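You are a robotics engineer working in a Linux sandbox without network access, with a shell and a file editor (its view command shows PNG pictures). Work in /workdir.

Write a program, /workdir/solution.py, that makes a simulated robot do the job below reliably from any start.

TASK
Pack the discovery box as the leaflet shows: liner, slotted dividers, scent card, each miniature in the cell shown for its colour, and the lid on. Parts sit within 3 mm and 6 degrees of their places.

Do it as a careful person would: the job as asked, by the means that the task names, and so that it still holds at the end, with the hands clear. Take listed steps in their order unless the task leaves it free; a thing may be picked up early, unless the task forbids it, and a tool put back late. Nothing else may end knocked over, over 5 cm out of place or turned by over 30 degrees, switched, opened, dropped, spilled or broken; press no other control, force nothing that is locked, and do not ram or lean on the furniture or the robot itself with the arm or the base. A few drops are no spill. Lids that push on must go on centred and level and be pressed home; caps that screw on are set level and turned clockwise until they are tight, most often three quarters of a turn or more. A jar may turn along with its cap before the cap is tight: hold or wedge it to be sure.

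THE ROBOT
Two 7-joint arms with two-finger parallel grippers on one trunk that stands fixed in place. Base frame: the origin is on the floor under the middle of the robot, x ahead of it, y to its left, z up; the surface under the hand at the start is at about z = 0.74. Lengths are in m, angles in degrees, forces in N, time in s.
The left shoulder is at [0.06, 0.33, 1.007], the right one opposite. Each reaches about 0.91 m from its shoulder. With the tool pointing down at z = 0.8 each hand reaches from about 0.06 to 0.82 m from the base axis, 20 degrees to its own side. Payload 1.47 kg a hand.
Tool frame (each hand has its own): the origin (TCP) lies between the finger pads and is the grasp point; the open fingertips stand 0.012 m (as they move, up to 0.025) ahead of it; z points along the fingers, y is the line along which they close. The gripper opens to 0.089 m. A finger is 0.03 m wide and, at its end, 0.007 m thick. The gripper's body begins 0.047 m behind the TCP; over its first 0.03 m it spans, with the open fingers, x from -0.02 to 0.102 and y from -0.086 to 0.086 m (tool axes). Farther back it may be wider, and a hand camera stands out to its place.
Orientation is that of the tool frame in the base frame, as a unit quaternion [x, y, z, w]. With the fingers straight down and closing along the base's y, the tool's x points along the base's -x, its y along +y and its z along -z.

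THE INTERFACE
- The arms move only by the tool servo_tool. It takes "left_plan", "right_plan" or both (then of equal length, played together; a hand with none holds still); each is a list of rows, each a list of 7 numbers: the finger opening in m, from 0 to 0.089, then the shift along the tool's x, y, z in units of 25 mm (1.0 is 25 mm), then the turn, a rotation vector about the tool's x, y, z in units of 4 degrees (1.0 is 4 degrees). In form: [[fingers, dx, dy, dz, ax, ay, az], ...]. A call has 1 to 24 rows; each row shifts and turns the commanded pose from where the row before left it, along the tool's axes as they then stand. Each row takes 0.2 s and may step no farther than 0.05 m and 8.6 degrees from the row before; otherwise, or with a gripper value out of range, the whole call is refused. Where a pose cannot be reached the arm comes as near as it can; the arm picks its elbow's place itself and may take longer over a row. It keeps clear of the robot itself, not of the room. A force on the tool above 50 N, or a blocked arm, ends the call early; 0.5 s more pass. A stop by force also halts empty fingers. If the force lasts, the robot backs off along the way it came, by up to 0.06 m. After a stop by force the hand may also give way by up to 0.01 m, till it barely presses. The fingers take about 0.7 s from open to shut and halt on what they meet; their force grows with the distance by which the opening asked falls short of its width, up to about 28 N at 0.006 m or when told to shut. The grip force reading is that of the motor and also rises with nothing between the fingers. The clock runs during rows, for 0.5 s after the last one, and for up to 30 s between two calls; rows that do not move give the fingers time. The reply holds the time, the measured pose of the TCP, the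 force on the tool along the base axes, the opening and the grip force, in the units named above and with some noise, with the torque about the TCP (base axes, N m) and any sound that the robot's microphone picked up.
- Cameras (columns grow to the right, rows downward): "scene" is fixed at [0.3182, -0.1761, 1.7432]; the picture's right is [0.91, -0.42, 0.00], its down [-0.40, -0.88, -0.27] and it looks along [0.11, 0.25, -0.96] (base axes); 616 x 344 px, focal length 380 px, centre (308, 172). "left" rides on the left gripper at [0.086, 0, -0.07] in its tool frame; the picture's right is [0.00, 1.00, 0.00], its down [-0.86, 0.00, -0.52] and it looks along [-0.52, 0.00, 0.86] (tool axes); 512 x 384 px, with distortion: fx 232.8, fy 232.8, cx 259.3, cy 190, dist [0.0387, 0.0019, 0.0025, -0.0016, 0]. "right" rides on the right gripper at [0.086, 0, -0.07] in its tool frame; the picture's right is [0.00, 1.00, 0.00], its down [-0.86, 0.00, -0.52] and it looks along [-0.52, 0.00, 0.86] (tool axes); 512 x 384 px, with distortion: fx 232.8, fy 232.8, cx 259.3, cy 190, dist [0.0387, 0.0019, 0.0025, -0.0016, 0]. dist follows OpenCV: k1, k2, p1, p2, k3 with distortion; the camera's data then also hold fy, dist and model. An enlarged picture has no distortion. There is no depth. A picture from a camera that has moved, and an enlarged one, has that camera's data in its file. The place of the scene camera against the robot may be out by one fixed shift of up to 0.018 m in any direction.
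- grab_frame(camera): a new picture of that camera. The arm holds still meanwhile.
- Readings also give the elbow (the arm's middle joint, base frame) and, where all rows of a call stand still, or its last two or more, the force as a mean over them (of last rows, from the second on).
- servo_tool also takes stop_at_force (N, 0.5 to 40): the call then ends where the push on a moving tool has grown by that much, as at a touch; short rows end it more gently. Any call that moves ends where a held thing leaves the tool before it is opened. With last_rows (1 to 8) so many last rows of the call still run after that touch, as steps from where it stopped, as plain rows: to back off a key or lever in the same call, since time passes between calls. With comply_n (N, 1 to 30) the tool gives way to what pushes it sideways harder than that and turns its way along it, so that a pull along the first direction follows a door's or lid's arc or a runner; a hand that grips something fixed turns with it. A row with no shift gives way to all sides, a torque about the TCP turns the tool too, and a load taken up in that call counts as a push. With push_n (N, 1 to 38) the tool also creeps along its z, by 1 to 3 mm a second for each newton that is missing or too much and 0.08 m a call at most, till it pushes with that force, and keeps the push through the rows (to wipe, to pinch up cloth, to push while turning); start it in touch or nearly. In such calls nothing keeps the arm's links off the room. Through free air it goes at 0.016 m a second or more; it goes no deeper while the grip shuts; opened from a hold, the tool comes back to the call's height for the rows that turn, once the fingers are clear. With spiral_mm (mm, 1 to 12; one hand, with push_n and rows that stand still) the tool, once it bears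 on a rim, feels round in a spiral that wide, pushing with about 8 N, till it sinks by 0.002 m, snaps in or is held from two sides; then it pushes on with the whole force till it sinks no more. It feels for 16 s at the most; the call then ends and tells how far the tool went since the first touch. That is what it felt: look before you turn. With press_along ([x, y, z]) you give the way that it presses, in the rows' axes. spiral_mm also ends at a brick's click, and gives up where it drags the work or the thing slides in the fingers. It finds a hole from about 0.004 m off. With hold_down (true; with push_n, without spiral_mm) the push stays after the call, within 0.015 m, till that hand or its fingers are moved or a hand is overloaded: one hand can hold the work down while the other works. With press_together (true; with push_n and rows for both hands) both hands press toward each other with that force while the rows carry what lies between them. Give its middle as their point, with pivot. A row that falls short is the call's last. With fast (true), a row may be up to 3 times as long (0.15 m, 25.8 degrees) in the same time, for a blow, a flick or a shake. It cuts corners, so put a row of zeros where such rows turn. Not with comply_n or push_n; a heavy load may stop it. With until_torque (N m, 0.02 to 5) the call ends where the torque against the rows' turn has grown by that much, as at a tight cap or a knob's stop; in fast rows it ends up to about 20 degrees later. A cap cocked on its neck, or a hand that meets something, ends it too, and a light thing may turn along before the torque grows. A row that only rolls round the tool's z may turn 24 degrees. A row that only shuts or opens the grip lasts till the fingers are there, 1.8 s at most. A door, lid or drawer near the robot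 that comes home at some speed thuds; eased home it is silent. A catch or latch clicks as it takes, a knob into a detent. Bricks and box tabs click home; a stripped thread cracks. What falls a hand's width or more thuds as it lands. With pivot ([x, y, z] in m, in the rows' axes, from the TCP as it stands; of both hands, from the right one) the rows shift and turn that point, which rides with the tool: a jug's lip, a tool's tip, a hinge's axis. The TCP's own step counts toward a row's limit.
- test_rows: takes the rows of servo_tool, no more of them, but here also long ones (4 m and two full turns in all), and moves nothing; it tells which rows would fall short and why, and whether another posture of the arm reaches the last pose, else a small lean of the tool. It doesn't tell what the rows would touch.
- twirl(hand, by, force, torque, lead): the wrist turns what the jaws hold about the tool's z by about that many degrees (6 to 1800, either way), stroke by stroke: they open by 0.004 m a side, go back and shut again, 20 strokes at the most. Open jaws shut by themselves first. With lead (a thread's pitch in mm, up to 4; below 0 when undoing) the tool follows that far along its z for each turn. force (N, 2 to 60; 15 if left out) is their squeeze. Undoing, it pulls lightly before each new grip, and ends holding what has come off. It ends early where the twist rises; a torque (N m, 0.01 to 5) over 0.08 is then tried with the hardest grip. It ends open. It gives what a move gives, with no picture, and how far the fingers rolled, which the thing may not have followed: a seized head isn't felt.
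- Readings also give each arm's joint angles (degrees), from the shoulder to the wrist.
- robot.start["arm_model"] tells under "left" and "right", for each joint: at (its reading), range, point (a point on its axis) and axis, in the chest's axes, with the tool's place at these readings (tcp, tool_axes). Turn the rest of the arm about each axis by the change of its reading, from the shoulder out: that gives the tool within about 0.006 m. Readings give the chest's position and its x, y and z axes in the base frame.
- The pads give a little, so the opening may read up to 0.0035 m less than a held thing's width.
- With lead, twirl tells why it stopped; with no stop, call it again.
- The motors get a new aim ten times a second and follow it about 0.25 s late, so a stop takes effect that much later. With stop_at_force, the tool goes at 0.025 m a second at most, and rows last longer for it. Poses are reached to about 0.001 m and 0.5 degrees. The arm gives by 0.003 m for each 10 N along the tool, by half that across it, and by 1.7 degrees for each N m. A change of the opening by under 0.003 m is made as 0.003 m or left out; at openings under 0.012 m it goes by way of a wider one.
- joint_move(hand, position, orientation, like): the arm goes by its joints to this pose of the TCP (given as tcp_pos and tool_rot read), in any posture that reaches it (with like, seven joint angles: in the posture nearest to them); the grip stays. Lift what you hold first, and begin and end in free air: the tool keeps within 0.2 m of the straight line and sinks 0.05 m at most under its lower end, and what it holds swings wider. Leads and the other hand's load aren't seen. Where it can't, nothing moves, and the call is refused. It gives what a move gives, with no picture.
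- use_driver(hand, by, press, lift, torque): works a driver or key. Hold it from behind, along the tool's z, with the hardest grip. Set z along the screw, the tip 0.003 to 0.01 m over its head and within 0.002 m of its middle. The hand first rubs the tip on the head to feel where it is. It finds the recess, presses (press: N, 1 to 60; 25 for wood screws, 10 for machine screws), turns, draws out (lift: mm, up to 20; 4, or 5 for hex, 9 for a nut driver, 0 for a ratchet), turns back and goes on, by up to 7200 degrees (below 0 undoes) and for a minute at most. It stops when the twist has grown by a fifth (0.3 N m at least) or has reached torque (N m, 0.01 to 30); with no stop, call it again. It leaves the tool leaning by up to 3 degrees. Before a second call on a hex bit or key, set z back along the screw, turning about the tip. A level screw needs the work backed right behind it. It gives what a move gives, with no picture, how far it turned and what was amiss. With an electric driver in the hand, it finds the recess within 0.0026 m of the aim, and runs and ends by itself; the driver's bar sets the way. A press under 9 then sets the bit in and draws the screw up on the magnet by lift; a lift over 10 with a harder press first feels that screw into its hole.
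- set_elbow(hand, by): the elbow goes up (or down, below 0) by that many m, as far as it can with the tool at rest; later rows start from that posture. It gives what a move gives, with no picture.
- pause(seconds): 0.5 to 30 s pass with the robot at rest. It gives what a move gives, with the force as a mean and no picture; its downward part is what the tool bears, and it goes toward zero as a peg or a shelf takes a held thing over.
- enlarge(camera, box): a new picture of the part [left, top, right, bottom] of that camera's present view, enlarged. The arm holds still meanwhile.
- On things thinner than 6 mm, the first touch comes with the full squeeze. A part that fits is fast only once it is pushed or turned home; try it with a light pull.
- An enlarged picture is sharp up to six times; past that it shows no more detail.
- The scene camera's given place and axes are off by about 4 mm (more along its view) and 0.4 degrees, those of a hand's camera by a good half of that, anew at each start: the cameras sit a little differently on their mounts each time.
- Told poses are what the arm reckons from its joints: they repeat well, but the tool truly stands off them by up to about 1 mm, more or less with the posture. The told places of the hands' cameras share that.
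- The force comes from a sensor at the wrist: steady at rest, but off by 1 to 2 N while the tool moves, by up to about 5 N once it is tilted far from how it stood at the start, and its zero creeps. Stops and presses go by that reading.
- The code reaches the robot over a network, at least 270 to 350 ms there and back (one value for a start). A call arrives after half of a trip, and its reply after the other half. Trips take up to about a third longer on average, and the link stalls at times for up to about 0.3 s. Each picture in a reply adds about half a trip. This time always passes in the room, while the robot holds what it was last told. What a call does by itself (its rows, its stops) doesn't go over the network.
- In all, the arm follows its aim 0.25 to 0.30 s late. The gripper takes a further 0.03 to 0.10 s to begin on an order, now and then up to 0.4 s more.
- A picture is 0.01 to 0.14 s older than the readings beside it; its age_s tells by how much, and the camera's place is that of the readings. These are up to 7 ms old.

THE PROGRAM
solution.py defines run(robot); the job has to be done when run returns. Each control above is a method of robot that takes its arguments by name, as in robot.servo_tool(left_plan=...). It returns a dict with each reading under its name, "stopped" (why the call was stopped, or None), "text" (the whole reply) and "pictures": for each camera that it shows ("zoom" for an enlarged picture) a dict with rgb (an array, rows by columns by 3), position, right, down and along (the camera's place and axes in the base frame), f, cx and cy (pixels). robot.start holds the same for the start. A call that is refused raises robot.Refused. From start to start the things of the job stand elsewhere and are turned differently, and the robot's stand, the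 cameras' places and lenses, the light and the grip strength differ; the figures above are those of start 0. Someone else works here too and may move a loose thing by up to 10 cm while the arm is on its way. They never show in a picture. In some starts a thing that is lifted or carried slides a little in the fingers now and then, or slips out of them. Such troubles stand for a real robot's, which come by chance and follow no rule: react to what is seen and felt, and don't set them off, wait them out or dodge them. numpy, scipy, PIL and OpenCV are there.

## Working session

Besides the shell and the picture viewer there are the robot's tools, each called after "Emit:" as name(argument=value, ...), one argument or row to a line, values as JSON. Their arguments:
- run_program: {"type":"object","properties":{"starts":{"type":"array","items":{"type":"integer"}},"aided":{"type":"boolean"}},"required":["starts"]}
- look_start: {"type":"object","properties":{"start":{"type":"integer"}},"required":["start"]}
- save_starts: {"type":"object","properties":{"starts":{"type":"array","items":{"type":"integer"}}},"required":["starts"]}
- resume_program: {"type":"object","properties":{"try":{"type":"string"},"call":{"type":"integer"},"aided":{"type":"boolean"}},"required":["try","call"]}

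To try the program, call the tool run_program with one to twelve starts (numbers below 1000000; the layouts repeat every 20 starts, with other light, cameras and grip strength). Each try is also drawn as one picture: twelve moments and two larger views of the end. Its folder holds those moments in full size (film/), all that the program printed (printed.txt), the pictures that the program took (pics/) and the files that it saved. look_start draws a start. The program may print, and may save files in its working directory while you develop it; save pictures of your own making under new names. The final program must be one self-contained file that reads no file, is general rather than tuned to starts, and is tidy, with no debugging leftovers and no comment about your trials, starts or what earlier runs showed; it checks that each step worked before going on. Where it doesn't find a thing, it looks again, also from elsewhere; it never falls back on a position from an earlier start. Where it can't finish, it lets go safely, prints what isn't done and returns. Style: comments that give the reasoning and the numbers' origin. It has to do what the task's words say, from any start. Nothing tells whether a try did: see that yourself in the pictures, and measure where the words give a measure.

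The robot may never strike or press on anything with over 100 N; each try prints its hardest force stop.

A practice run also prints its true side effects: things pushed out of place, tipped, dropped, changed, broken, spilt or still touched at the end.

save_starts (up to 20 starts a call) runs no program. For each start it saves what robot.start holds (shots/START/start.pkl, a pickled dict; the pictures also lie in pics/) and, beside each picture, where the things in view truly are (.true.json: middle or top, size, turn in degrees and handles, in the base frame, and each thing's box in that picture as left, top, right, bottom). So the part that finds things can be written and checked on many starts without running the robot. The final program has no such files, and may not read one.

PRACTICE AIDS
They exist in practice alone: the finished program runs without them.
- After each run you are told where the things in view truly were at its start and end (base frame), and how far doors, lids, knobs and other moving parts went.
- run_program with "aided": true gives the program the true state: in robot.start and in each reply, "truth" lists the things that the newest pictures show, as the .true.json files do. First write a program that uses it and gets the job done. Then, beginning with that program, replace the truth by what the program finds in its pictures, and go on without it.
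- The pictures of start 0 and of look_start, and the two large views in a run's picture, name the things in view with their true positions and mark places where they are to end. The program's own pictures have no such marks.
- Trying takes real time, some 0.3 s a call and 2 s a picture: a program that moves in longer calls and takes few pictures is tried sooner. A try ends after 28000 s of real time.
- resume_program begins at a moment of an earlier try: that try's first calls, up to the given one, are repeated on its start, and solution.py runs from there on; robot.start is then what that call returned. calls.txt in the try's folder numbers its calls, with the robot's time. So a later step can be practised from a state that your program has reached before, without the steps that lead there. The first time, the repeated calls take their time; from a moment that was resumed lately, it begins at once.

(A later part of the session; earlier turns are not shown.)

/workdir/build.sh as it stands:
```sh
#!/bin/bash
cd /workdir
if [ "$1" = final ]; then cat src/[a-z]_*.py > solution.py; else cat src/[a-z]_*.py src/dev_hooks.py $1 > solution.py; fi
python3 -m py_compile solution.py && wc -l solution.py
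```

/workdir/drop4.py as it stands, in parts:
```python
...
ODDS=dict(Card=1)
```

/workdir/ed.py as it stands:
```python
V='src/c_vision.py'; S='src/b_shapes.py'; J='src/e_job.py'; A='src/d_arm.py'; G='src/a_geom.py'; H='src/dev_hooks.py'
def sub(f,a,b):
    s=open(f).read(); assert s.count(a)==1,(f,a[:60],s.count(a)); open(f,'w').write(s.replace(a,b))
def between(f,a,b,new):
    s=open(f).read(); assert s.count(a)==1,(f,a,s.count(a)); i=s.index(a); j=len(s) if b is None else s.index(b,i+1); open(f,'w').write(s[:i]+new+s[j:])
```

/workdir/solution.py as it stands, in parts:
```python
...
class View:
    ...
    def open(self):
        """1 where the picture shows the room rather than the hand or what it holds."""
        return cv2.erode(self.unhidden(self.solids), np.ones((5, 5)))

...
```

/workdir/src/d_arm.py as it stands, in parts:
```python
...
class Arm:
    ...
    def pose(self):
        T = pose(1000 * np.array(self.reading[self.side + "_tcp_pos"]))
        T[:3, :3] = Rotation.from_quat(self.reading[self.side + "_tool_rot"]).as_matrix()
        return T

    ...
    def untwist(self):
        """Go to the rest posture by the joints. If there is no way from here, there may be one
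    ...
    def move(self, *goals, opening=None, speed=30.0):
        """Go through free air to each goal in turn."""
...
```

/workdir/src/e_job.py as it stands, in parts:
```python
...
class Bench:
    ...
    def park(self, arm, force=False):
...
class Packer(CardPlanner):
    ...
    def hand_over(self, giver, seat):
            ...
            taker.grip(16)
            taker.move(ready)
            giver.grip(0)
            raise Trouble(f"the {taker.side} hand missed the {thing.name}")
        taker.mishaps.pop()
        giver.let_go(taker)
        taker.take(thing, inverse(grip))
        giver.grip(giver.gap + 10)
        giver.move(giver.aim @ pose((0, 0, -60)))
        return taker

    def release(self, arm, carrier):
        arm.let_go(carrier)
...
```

Emit:
resume_program(
  try="081_start1003",
  call=236,
  aided=true,
)

```text
start 1003: the program ran to its end; ended at 671 s after 4 calls; force stops 0; side effects: set card is still touched; picture: runs/083_start1003/film.png
truly, at the start (base frame, m): discovery box middle [0.572, -0.037, 0.757], turned 138.0 degrees; grooved liner middle [0.668, 0.187, 0.76], turned -140.0 degrees; black divider middle [0.402, 0.175, 0.77], turned -109.0 degrees; yellow divider middle [0.459, 0.156, 0.77], turned -109.0 degrees; black divider middle [0.43, 0.165, 0.77], turned -109.0 degrees; yellow divider middle [0.487, 0.146, 0.77], turned -109.0 degrees; scent card middle [0.516, 0.136, 0.773], turned -109.0 degrees; red miniature middle [0.422, -0.176, 0.768], turned -175.0 degrees; orange miniature middle [0.731, -0.235, 0.768], turned -120.0 degrees; yellow miniature middle [0.628, -0.172, 0.768], turned 116.0 degrees; green miniature middle [0.725, -0.141, 0.768], turned -12.0 degrees; teal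 miniature middle [0.496, -0.179, 0.768], turned 16.0 degrees; blue miniature middle [0.717, -0.043, 0.768], turned 46.0 degrees; purple miniature middle [0.451, 0.003, 0.768], turned -41.0 degrees; pink miniature middle [0.624, -0.391, 0.768], turned 115.0 degrees; white miniature middle [0.498, -0.424, 0.768], turned 65.0 degrees
truly, at the end (base frame, m): discovery box middle [0.572, -0.036, 0.757], turned 137.0 degrees; grooved liner middle [0.572, -0.036, 0.766], turned -42.0 degrees; black divider middle [0.581, -0.026, 0.764], turned -42.0 degrees; yellow divider middle [0.582, -0.049, 0.764], turned 48.0 degrees; black divider middle [0.559, -0.05, 0.764], turned -42.0 degrees; yellow divider middle [0.557, -0.027, 0.764], turned 48.0 degrees; scent card middle [0.329, -0.4, 1.015], turned 180.0 degrees; red miniature middle [0.422, -0.176, 0.768], turned -175.0 degrees; orange miniature middle [0.731, -0.235, 0.768], turned -120.0 degrees; yellow miniature middle [0.628, -0.172, 0.768], turned 116.0 degrees; green miniature middle [0.725, -0.141, 0.768], turned -12.0 degrees; teal miniature middle [0.496, -0.179, 0.768], turned 16.0 degrees; blue miniature middle [0.717, -0.043, 0.768], turned 46.0 degrees; purple miniature middle [0.451, 0.003, 0.768], turned -41.0 degrees; pink miniature middle [0.624, -0.391, 0.768], turned 115.0 degrees; white miniature middle [0.498, -0.424, 0.768], turned 65.0 degrees
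[107.0, -101.3, -100.5, 143.3, -22.7, 19.2, -51.9] [450.7 -40.9 949.2 yaw -89.7 tilt 89.7] [125.3, -72.7, -113.2, 110.1, -142.0, -47.3, 81.5] [465.6 101.2 977.4 yaw 90.0 tilt 90.0]
rest time: 671.0 left_tcp_pos: [0.3299, 0.4002, 1.06] left_tool_rot: [1.0, -0.001, 0.002, -0.001] left_contact_force: [-0.2, 0.1, -0.2] left_torque: [-0.01 [-15.7, -39.4, 0.9, 135.6, 0.4, 84.0, -14.8] 0.0013
```

```bash
cd /workdir && python3 - <<'EOF'
from ed import *
sub(J,'''        giver.move(giver.aim @ pose((0, 0, -60)))
        return taker''','''        giver.move(giver.aim @ pose((0, 0, -60)))
        self.park(giver)
        taker.untwist()  # its wrist is nearly straight here, and rows may bend it back the wrong way
        return taker''')
EOF
tail -3 drop5.py; cat > drop6.py <<'EOF'
EOF
sed 's/^ODDS=.*/ODDS=dict(Card=1,Plate=0.25)/' drop4.py > drop6.py; cat >> drop6.py <<'EOF'
_pl=Packer.pack_level
Packer.pack_level=lambda self,t,s:None if t is self.lid else _pl(self,t,s)
EOF
./build.sh drop6.py
```

```text
def shifts(self,d,seat):
    r=list(_sh(self,d,seat)); _log(f'   shifts {len(r)} best {cheapest(r)[0]:.1f} direct {cheapest(self.fallen_plans(d,d.pose,seat))[0]:.1f} in rack {fmt6(inverse(self.rack.pose)@pose(d.middle))[:3]} tilt {tilt_of(d.pose):.0f}'); return r
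Packer.shifts=shifts
2765 solution.py
```

Emit:
run_program(
  starts=[1100,1105,1106,1107,1111,1112,1115,1117],
  aided=true,
)

```text
start 1100: the program ran to its end; ended at 1005 s after 340 calls; force stops 0; side effects: none; picture: runs/084_start1100/film.png
truly, at the start (base frame, m): discovery box middle [0.648, 0.092, 0.757], turned -172.0 degrees; grooved liner middle [0.612, 0.28, 0.76], turned -10.0 degrees; black divider middle [0.363, 0.309, 0.77], turned -104.0 degrees; yellow divider middle [0.421, 0.294, 0.77], turned -104.0 degrees; black divider middle [0.392, 0.302, 0.77], turned -104.0 degrees; yellow divider middle [0.45, 0.287, 0.77], turned -104.0 degrees; scent card middle [0.479, 0.28, 0.773], turned -104.0 degrees; red miniature middle [0.516, 0.017, 0.77], turned 99.0 degrees; orange miniature middle [0.541, -0.157, 0.768], turned -18.0 degrees; yellow miniature middle [0.485, -0.199, 0.768], turned -111.0 degrees; green miniature middle [0.592, -0.338, 0.768], turned 66.0 degrees; teal miniature middle [0.721, -0.145, 0.768], turned 131.0 degrees; blue miniature middle [0.534, -0.074, 0.768], turned -143.0 degrees; purple miniature middle [0.48, -0.317, 0.768], turned -172.0 degrees; pink miniature middle [0.531, 0.112, 0.77], turned 87.0 degrees; white miniature middle [0.431, -0.247, 0.768], turned 133.0 degrees
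truly, at the end (base frame, m): discovery box middle [0.648, 0.091, 0.757], turned -171.0 degrees; grooved liner middle [0.65, 0.09, 0.766], turned 9.0 degrees; black divider middle [0.648, 0.104, 0.764], turned -171.0 degrees; yellow divider middle [0.666, 0.09, 0.763], turned 99.0 degrees; black divider middle [0.653, 0.071, 0.764], turned -171.0 degrees; yellow divider middle [0.634, 0.085, 0.764], turned 99.0 degrees; scent card middle [0.644, 0.142, 0.775], turned -171.0 degrees; red miniature middle [0.516, 0.017, 0.77], turned 99.0 degrees; orange miniature middle [0.541, -0.157, 0.768], turned -18.0 degrees; yellow miniature middle [0.485, -0.199, 0.768], turned -111.0 degrees; green miniature middle [0.592, -0.338, 0.768], turned 66.0 degrees; teal miniature middle [0.721, -0.145, 0.768], turned 131.0 degrees; blue miniature middle [0.534, -0.074, 0.768], turned -143.0 degrees; purple miniature middle [0.48, -0.317, 0.768], turned -172.0 degrees; pink miniature middle [0.696, 0.273, 0.768], turned 61.0 degrees; white miniature middle [0.431, -0.247, 0.768], turned 133.0 degrees
Trouble: the first black divider slipped out of the fingers.
Trouble: the second black divider slipped out of the fingers.
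Trouble: the scent card slipped out of the fingers.
The box is packed and closed.

start 1105: the program ran to its end; ended at 831 s after 304 calls; force stops 0; side effects: none; picture: runs/084_start1105/film.png
truly, at the start (base frame, m): discovery box middle [0.58, 0.019, 0.757], turned 0.0 degrees; grooved liner middle [0.629, 0.227, 0.761], turned 48.0 degrees; black divider middle [0.364, 0.312, 0.77], turned -99.0 degrees; yellow divider middle [0.424, 0.302, 0.77], turned -99.0 degrees; black divider middle [0.394, 0.307, 0.77], turned -99.0 degrees; yellow divider middle [0.453, 0.298, 0.77], turned -99.0 degrees; scent card middle [0.483, 0.293, 0.773], turned -99.0 degrees; red miniature middle [0.643, -0.112, 0.768], turned 61.0 degrees; orange miniature middle [0.575, -0.302, 0.768], turned 151.0 degrees; yellow miniature middle [0.374, 0.0, 0.768], turned 83.0 degrees; green miniature middle [0.708, 0.087, 0.768], turned -135.0 degrees; teal miniature middle [0.509, -0.202, 0.768], turned 170.0 degrees; blue miniature middle [0.567, -0.359, 0.768], turned 44.0 degrees; purple miniature middle [0.503, 0.146, 0.77], turned -46.0 degrees; pink miniature middle [0.388, -0.062, 0.768], turned 5.0 degrees; white miniature middle [0.484, -0.03, 0.77], turned 8.0 degrees
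truly, at the end (base frame, m): discovery box middle [0.58, 0.019, 0.757], turned 0.0 degrees; grooved liner middle [0.581, 0.019, 0.766], turned 0.0 degrees; black divider middle [0.581, 0.033, 0.764], turned 180.0 degrees; yellow divider middle [0.597, 0.017, 0.764], turned -90.0 degrees; black divider middle [0.58, 0.0, 0.764], turned 0.0 degrees; yellow divider middle [0.564, 0.016, 0.764], turned 90.0 degrees; scent card middle [0.581, 0.073, 0.775], turned 180.0 degrees; red miniature middle [0.643, -0.112, 0.768], turned 61.0 degrees; orange miniature middle [0.575, -0.302, 0.768], turned 151.0 degrees; yellow miniature middle [0.374, 0.0, 0.768], turned 83.0 degrees; green miniature middle [0.708, 0.087, 0.768], turned -135.0 degrees; teal miniature middle [0.509, -0.202, 0.768], turned 170.0 degrees; blue miniature middle [0.567, -0.359, 0.768], turned 44.0 degrees; purple miniature middle [0.503, 0.146, 0.77], turned -46.0 degrees; pink miniature middle [0.388, -0.062, 0.768], turned 5.0 degrees; white miniature middle [0.484, -0.03, 0.77], turned 8.0 degrees
Trouble: the first black divider slipped out of the fingers.
Trouble: the second black divider slipped out of the fingers.
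Trouble: the first yellow divider slipped out of the fingers.
Trouble: the scent card slipped out of the fingers.
The box is packed and closed.

start 1106: the program ran to its end; ended at 796 s after 288 calls; force stops 0; side effects: none; picture: runs/084_start1106/film.png
truly, at the start (base frame, m): discovery box middle [0.594, 0.088, 0.757], turned 90.0 degrees; grooved liner middle [0.636, 0.358, 0.76], turned -3.0 degrees; black divider middle [0.394, 0.328, 0.77], turned -81.0 degrees; yellow divider middle [0.454, 0.338, 0.77], turned -81.0 degrees; black divider middle [0.424, 0.333, 0.77], turned -81.0 degrees; yellow divider middle [0.483, 0.342, 0.77], turned -81.0 degrees; scent card middle [0.513, 0.347, 0.773], turned -81.0 degrees; red miniature middle [0.677, -0.201, 0.768], turned -3.0 degrees; orange miniature middle [0.769, -0.263, 0.768], turned -139.0 degrees; yellow miniature middle [0.654, -0.07, 0.768], turned 9.0 degrees; green miniature middle [0.601, -0.106, 0.768], turned -23.0 degrees; teal miniature middle [0.885, -0.141, 0.768], turned -30.0 degrees; blue miniature middle [0.406, 0.095, 0.768], turned -27.0 degrees; purple miniature middle [0.585, -0.263, 0.768], turned 150.0 degrees; pink miniature middle [0.414, 0.188, 0.768], turned 159.0 degrees; white miniature middle [0.42, 0.01, 0.768], turned -176.0 degrees
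truly, at the end (base frame, m): discovery box middle [0.595, 0.087, 0.757], turned 90.0 degrees; grooved liner middle [0.594, 0.086, 0.766], turned 90.0 degrees; black divider middle [0.581, 0.086, 0.764], turned -90.0 degrees; yellow divider middle [0.597, 0.103, 0.764], turned 0.0 degrees; black divider middle [0.614, 0.087, 0.764], turned -90.0 degrees; yellow divider middle [0.597, 0.07, 0.764], turned 0.0 degrees; scent card middle [0.542, 0.085, 0.775], turned 91.0 degrees; red miniature middle [0.677, -0.201, 0.768], turned -3.0 degrees; orange miniature middle [0.769, -0.263, 0.768], turned -139.0 degrees; yellow miniature middle [0.654, -0.07, 0.768], turned 9.0 degrees; green miniature middle [0.601, -0.106, 0.768], turned -23.0 degrees; teal miniature middle [0.885, -0.141, 0.768], turned -30.0 degrees; blue miniature middle [0.406, 0.095, 0.768], turned -27.0 degrees; purple miniature middle [0.585, -0.263, 0.768], turned 150.0 degrees; pink miniature middle [0.414, 0.188, 0.768], turned 159.0 degrees; white miniature middle [0.42, 0.01, 0.768], turned -176.0 degrees
Trouble: the first yellow divider slipped out of the fingers.
Trouble: the second yellow divider slipped out of the fingers.
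Trouble: the scent card slipped out of the fingers.
The box is packed and closed.

start 1107: the program ran to its end; ended at 838 s after 300 calls; force stops 0; side effects: none; picture: runs/084_start1107/film.png
truly, at the start (base frame, m): discovery box middle [0.411, 0.072, 0.756], turned -112.0 degrees; grooved liner middle [0.579, 0.312, 0.76], turned -75.0 degrees; black divider middle [0.329, 0.281, 0.77], turned -91.0 degrees; yellow divider middle [0.389, 0.279, 0.77], turned -91.0 degrees; black divider middle [0.359, 0.28, 0.77], turned -91.0 degrees; yellow divider middle [0.419, 0.279, 0.77], turned -91.0 degrees; scent card middle [0.449, 0.278, 0.773], turned -91.0 degrees; red miniature middle [0.525, 0.088, 0.77], turned -179.0 degrees; orange miniature middle [0.598, 0.152, 0.77], turned 122.0 degrees; yellow miniature middle [0.688, 0.167, 0.768], turned -38.0 degrees; green miniature middle [0.747, -0.194, 0.768], turned 79.0 degrees; teal miniature middle [0.426, -0.275, 0.768], turned -50.0 degrees; blue miniature middle [0.392, -0.21, 0.768], turned -149.0 degrees; purple miniature middle [0.541, 0.166, 0.77], turned -24.0 degrees; pink miniature middle [0.628, -0.014, 0.769], turned 21.0 degrees; white miniature middle [0.696, 0.09, 0.768], turned 6.0 degrees
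truly, at the end (base frame, m): discovery box middle [0.411, 0.072, 0.756], turned -112.0 degrees; grooved liner middle [0.411, 0.071, 0.765], turned -112.0 degrees; black divider middle [0.423, 0.066, 0.763], turned -112.0 degrees; yellow divider middle [0.402, 0.057, 0.763], turned -22.0 degrees; black divider middle [0.392, 0.078, 0.763], turned -112.0 degrees; yellow divider middle [0.414, 0.087, 0.763], turned -22.0 degrees; scent card middle [0.44, 0.171, 0.757], turned -77.0 degrees; red miniature middle [0.525, 0.088, 0.77], turned -179.0 degrees; orange miniature middle [0.69, 0.052, 0.755], turned 81.0 degrees; yellow miniature middle [0.688, 0.167, 0.768], turned -38.0 degrees; green miniature middle [0.747, -0.194, 0.768], turned 79.0 degrees; teal miniature middle [0.426, -0.275, 0.768], turned -50.0 degrees; blue miniature middle [0.392, -0.21, 0.768], turned -149.0 degrees; purple miniature middle [0.6, 0.06, 0.77], turned -29.0 degrees; pink miniature middle [0.628, -0.014, 0.769], turned 21.0 degrees; white miniature middle [0.696, 0.092, 0.768], turned 2.0 degrees
Trouble: the scent card slipped out of the fingers.
Trouble: the purple miniature slipped out of the fingers.
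The orange miniature is not as it was; looking for it.
card given up the orange miniature is in the way and out of reach
The box is packed and closed.

start 1111: the program ran to its end; ended at 1136 s after 303 calls; force stops 0; side effects: none; picture: runs/084_start1111/film.png
truly, at the start (base frame, m): discovery box middle [0.386, -0.079, 0.757], turned 76.0 degrees; grooved liner middle [0.507, 0.123, 0.76], turned 178.0 degrees; black divider middle [0.257, 0.112, 0.77], turned -69.0 degrees; yellow divider middle [0.312, 0.134, 0.77], turned -69.0 degrees; black divider middle [0.284, 0.123, 0.77], turned -69.0 degrees; yellow divider middle [0.34, 0.145, 0.77], turned -69.0 degrees; scent card middle [0.368, 0.156, 0.773], turned -69.0 degrees; red miniature middle [0.376, -0.523, 0.768], turned 24.0 degrees; orange miniature middle [0.575, -0.304, 0.768], turned -168.0 degrees; yellow miniature middle [0.445, -0.406, 0.768], turned 2.0 degrees; green miniature middle [0.287, -0.218, 0.768], turned -111.0 degrees; teal miniature middle [0.226, -0.168, 0.768], turned 21.0 degrees; blue miniature middle [0.51, -0.256, 0.768], turned -106.0 degrees; purple miniature middle [0.271, -0.277, 0.768], turned -164.0 degrees; pink miniature middle [0.577, -0.38, 0.768], turned 15.0 degrees; white miniature middle [0.383, -0.26, 0.768], turned 133.0 degrees
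truly, at the end (base frame, m): discovery box middle [0.387, -0.079, 0.757], turned 76.0 degrees; grooved liner middle [0.388, -0.08, 0.766], turned 76.0 degrees; black divider middle [0.375, -0.077, 0.764], turned -105.0 degrees; yellow divider middle [0.395, -0.065, 0.764], turned -15.0 degrees; black divider middle [0.407, -0.085, 0.764], turned -104.0 degrees; yellow divider middle [0.387, -0.097, 0.764], turned -15.0 degrees; scent card middle [0.213, -0.34, 0.741], turned -121.0 degrees; red miniature middle [0.376, -0.523, 0.768], turned 24.0 degrees; orange miniature middle [0.575, -0.304, 0.768], turned -168.0 degrees; yellow miniature middle [0.445, -0.406, 0.768], turned 2.0 degrees; green miniature middle [0.508, 0.082, 0.768], turned -90.0 degrees; teal miniature middle [0.438, 0.027, 0.768], turned 60.0 degrees; blue miniature middle [0.51, -0.256, 0.768], turned -106.0 degrees; purple miniature middle [0.533, -0.003, 0.77], turned -150.0 degrees; pink miniature middle [0.577, -0.38, 0.768], turned 15.0 degrees; white miniature middle [0.383, -0.26, 0.768], turned 133.0 degrees
Trouble: the scent card slipped out of the fingers.
card given up the scent card lies flat and cannot be pushed to an edge
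The box is packed and closed.

start 1112: the program ran to its end; ended at 631 s after 196 calls; force stops 0; side effects: none; picture: runs/084_start1112/film.png
truly, at the start (base frame, m): discovery box middle [0.631, 0.295, 0.755], turned -56.0 degrees; grooved liner middle [0.383, 0.04, 0.761], turned 117.0 degrees; black divider middle [0.375, 0.32, 0.77], turned -112.0 degrees; yellow divider middle [0.431, 0.297, 0.77], turned -112.0 degrees; black divider middle [0.403, 0.309, 0.77], turned -112.0 degrees; yellow divider middle [0.459, 0.286, 0.77], turned -112.0 degrees; scent card middle [0.487, 0.275, 0.773], turned -112.0 degrees; red miniature middle [0.413, -0.334, 0.768], turned 95.0 degrees; orange miniature middle [0.681, -0.127, 0.768], turned -3.0 degrees; yellow miniature middle [0.581, -0.219, 0.768], turned 70.0 degrees; green miniature middle [0.773, -0.186, 0.768], turned 41.0 degrees; teal miniature middle [0.433, -0.274, 0.768], turned -92.0 degrees; blue miniature middle [0.586, -0.157, 0.768], turned -68.0 degrees; purple miniature middle [0.684, -0.026, 0.768], turned 130.0 degrees; pink miniature middle [0.689, -0.338, 0.768], turned -45.0 degrees; white miniature middle [0.633, -0.26, 0.768], turned 0.0 degrees
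truly, at the end (base frame, m): discovery box middle [0.632, 0.295, 0.755], turned -56.0 degrees; grooved liner middle [0.633, 0.295, 0.764], turned 124.0 degrees; black divider middle [0.622, 0.288, 0.762], turned -56.0 degrees; yellow divider middle [0.409, 0.303, 0.77], turned -110.0 degrees; black divider middle [0.43, 0.316, 0.773], turned -110.0 degrees; yellow divider middle [0.438, 0.292, 0.77], turned -110.0 degrees; scent card middle [0.465, 0.282, 0.773], turned -110.0 degrees; red miniature middle [0.413, -0.334, 0.768], turned 95.0 degrees; orange miniature middle [0.681, -0.127, 0.768], turned -3.0 degrees; yellow miniature middle [0.581, -0.219, 0.768], turned 70.0 degrees; green miniature middle [0.773, -0.186, 0.768], turned 41.0 degrees; teal miniature middle [0.433, -0.274, 0.768], turned -92.0 degrees; blue miniature middle [0.586, -0.157, 0.768], turned -68.0 degrees; purple miniature middle [0.684, -0.026, 0.768], turned 130.0 degrees; pink miniature middle [0.689, -0.338, 0.768], turned -45.0 degrees; white miniature middle [0.633, -0.26, 0.768], turned 0.0 degrees
Trouble: the second black divider slipped out of the fingers.
Trouble: the fingers missed the second black divider.
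Trouble: the fingers met something above the second black divider.
Trouble: the fingers missed the second black divider.
Trouble: the fingers missed the second black divider.
Trouble: the fingers met something above the second black divider.
Trouble: the fingers met something above the second black divider.
Trouble: the fingers met something above the second black divider.
Not done: the second black divider could not be packed. Not packed: second black divider, first yellow divider, second yellow divider, scent card, red miniature, orange miniature, yellow miniature, green miniature, teal miniature, blue miniature, purple miniature, pink miniature, white miniature, lid.

start 1115: the program ran to its end; ended at 1257 s after 428 calls; force stops 0; side effects: none; picture: runs/084_start1115/film.png
truly, at the start (base frame, m): discovery box middle [0.534, -0.142, 0.757], turned 158.0 degrees; grooved liner middle [0.692, 0.238, 0.76], turned 95.0 degrees; black divider middle [0.369, 0.231, 0.77], turned -96.0 degrees; yellow divider middle [0.429, 0.225, 0.77], turned -96.0 degrees; black divider middle [0.399, 0.228, 0.77], turned -96.0 degrees; yellow divider middle [0.459, 0.221, 0.77], turned -96.0 degrees; scent card middle [0.488, 0.218, 0.773], turned -96.0 degrees; red miniature middle [0.485, 0.035, 0.77], turned 132.0 degrees; orange miniature middle [0.567, -0.474, 0.768], turned 99.0 degrees; yellow miniature middle [0.574, -0.292, 0.768], turned 63.0 degrees; green miniature middle [0.543, -0.409, 0.768], turned 82.0 degrees; teal miniature middle [0.332, -0.06, 0.768], turned 117.0 degrees; blue miniature middle [0.356, -0.134, 0.768], turned -27.0 degrees; purple miniature middle [0.468, -0.321, 0.768], turned 76.0 degrees; pink miniature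 middle [0.385, 0.087, 0.768], turned 169.0 degrees; white miniature middle [0.744, -0.352, 0.768], turned 144.0 degrees
truly, at the end (base frame, m): discovery box middle [0.534, -0.142, 0.757], turned 158.0 degrees; grooved liner middle [0.535, -0.142, 0.766], turned -22.0 degrees; black divider middle [0.54, -0.13, 0.764], turned -22.0 degrees; yellow divider middle [0.549, -0.151, 0.764], turned 68.0 degrees; black divider middle [0.528, -0.16, 0.764], turned -22.0 degrees; yellow divider middle [0.518, -0.139, 0.764], turned -112.0 degrees; scent card middle [0.554, -0.094, 0.775], turned 158.0 degrees; red miniature middle [0.485, 0.035, 0.77], turned 132.0 degrees; orange miniature middle [0.567, -0.474, 0.768], turned 99.0 degrees; yellow miniature middle [0.574, -0.292, 0.768], turned 63.0 degrees; green miniature middle [0.543, -0.409, 0.768], turned 82.0 degrees; teal miniature middle [0.332, -0.06, 0.768], turned 117.0 degrees; blue miniature middle [0.356, -0.134, 0.768], turned -27.0 degrees; purple miniature middle [0.468, -0.321, 0.768], turned 76.0 degrees; pink miniature middle [0.601, 0.023, 0.769], turned -179.0 degrees; white miniature middle [0.744, -0.352, 0.768], turned 144.0 degrees
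Trouble: the first yellow divider slipped out of the fingers.
Trouble: the second yellow divider slipped out of the fingers.
Trouble: the scent card slipped out of the fingers.
Trouble: the scent card has not gone where it was pushed.
The box is packed and closed.

start 1117: the program ran to its end; ended at 637 s after 243 calls; force stops 0; side effects: none; picture: runs/084_start1117/film.png
truly, at the start (base frame, m): discovery box middle [0.522, 0.139, 0.757], turned 9.0 degrees; grooved liner middle [0.593, 0.313, 0.76], turned 173.0 degrees; black divider middle [0.378, 0.328, 0.77], turned -86.0 degrees; yellow divider middle [0.438, 0.331, 0.77], turned -86.0 degrees; black divider middle [0.408, 0.329, 0.77], turned -86.0 degrees; yellow divider middle [0.467, 0.333, 0.77], turned -86.0 degrees; scent card middle [0.497, 0.335, 0.773], turned -86.0 degrees; red miniature middle [0.627, -0.197, 0.768], turned 153.0 degrees; orange miniature middle [0.701, 0.14, 0.768], turned -78.0 degrees; yellow miniature middle [0.365, 0.171, 0.768], turned -40.0 degrees; green miniature middle [0.594, -0.037, 0.77], turned -74.0 degrees; teal miniature middle [0.586, -0.325, 0.768], turned 91.0 degrees; blue miniature middle [0.415, -0.261, 0.768], turned 77.0 degrees; purple miniature middle [0.406, -0.316, 0.768], turned 103.0 degrees; pink miniature middle [0.674, -0.063, 0.768], turned -3.0 degrees; white miniature middle [0.531, -0.305, 0.768], turned -130.0 degrees
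truly, at the end (base frame, m): discovery box middle [0.522, 0.139, 0.757], turned 10.0 degrees; grooved liner middle [0.521, 0.14, 0.766], turned 10.0 degrees; black divider middle [0.519, 0.153, 0.764], turned 10.0 degrees; yellow divider middle [0.538, 0.14, 0.764], turned -80.0 degrees; black divider middle [0.525, 0.12, 0.764], turned 10.0 degrees; yellow divider middle [0.506, 0.134, 0.764], turned -80.0 degrees; scent card middle [0.513, 0.193, 0.775], turned 10.0 degrees; red miniature middle [0.627, -0.197, 0.768], turned 153.0 degrees; orange miniature middle [0.701, 0.14, 0.768], turned -78.0 degrees; yellow miniature middle [0.365, 0.171, 0.768], turned -40.0 degrees; green miniature middle [0.594, -0.037, 0.77], turned -74.0 degrees; teal miniature middle [0.586, -0.325, 0.768], turned 91.0 degrees; blue miniature middle [0.415, -0.261, 0.768], turned 77.0 degrees; purple miniature middle [0.406, -0.316, 0.768], turned 103.0 degrees; pink miniature middle [0.674, -0.063, 0.768], turned -3.0 degrees; white miniature middle [0.531, -0.305, 0.768], turned -130.0 degrees
Trouble: the first yellow divider slipped out of the fingers.
Trouble: the scent card slipped out of the fingers.
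The box is packed and closed.
```

```bash
cd /workdir && cp -r src old/src_084 && ./build.sh final && wc -l solution.py && awk 'length>110' solution.py | head; grep -n -i "truth\|open(\|pickle\|dev_\|hook\|trial\|start [0-9]\|run 0\|imwrite\|np.save" solution.py | head -30; python -c "import ast;ast.parse(open('solution.py').read())"; python -m pyflakes solution.py 2>&1 | head
```

```text
2596 solution.py
2596 solution.py
675:    def open(self):
1928:        one end clear of a neighbour that leaves the fingers no room. They start 3 behind its other
2281:    def unhook(self, divider):
2479:                    self.unhook(thing)
python3.13: No module named pyflakes
```

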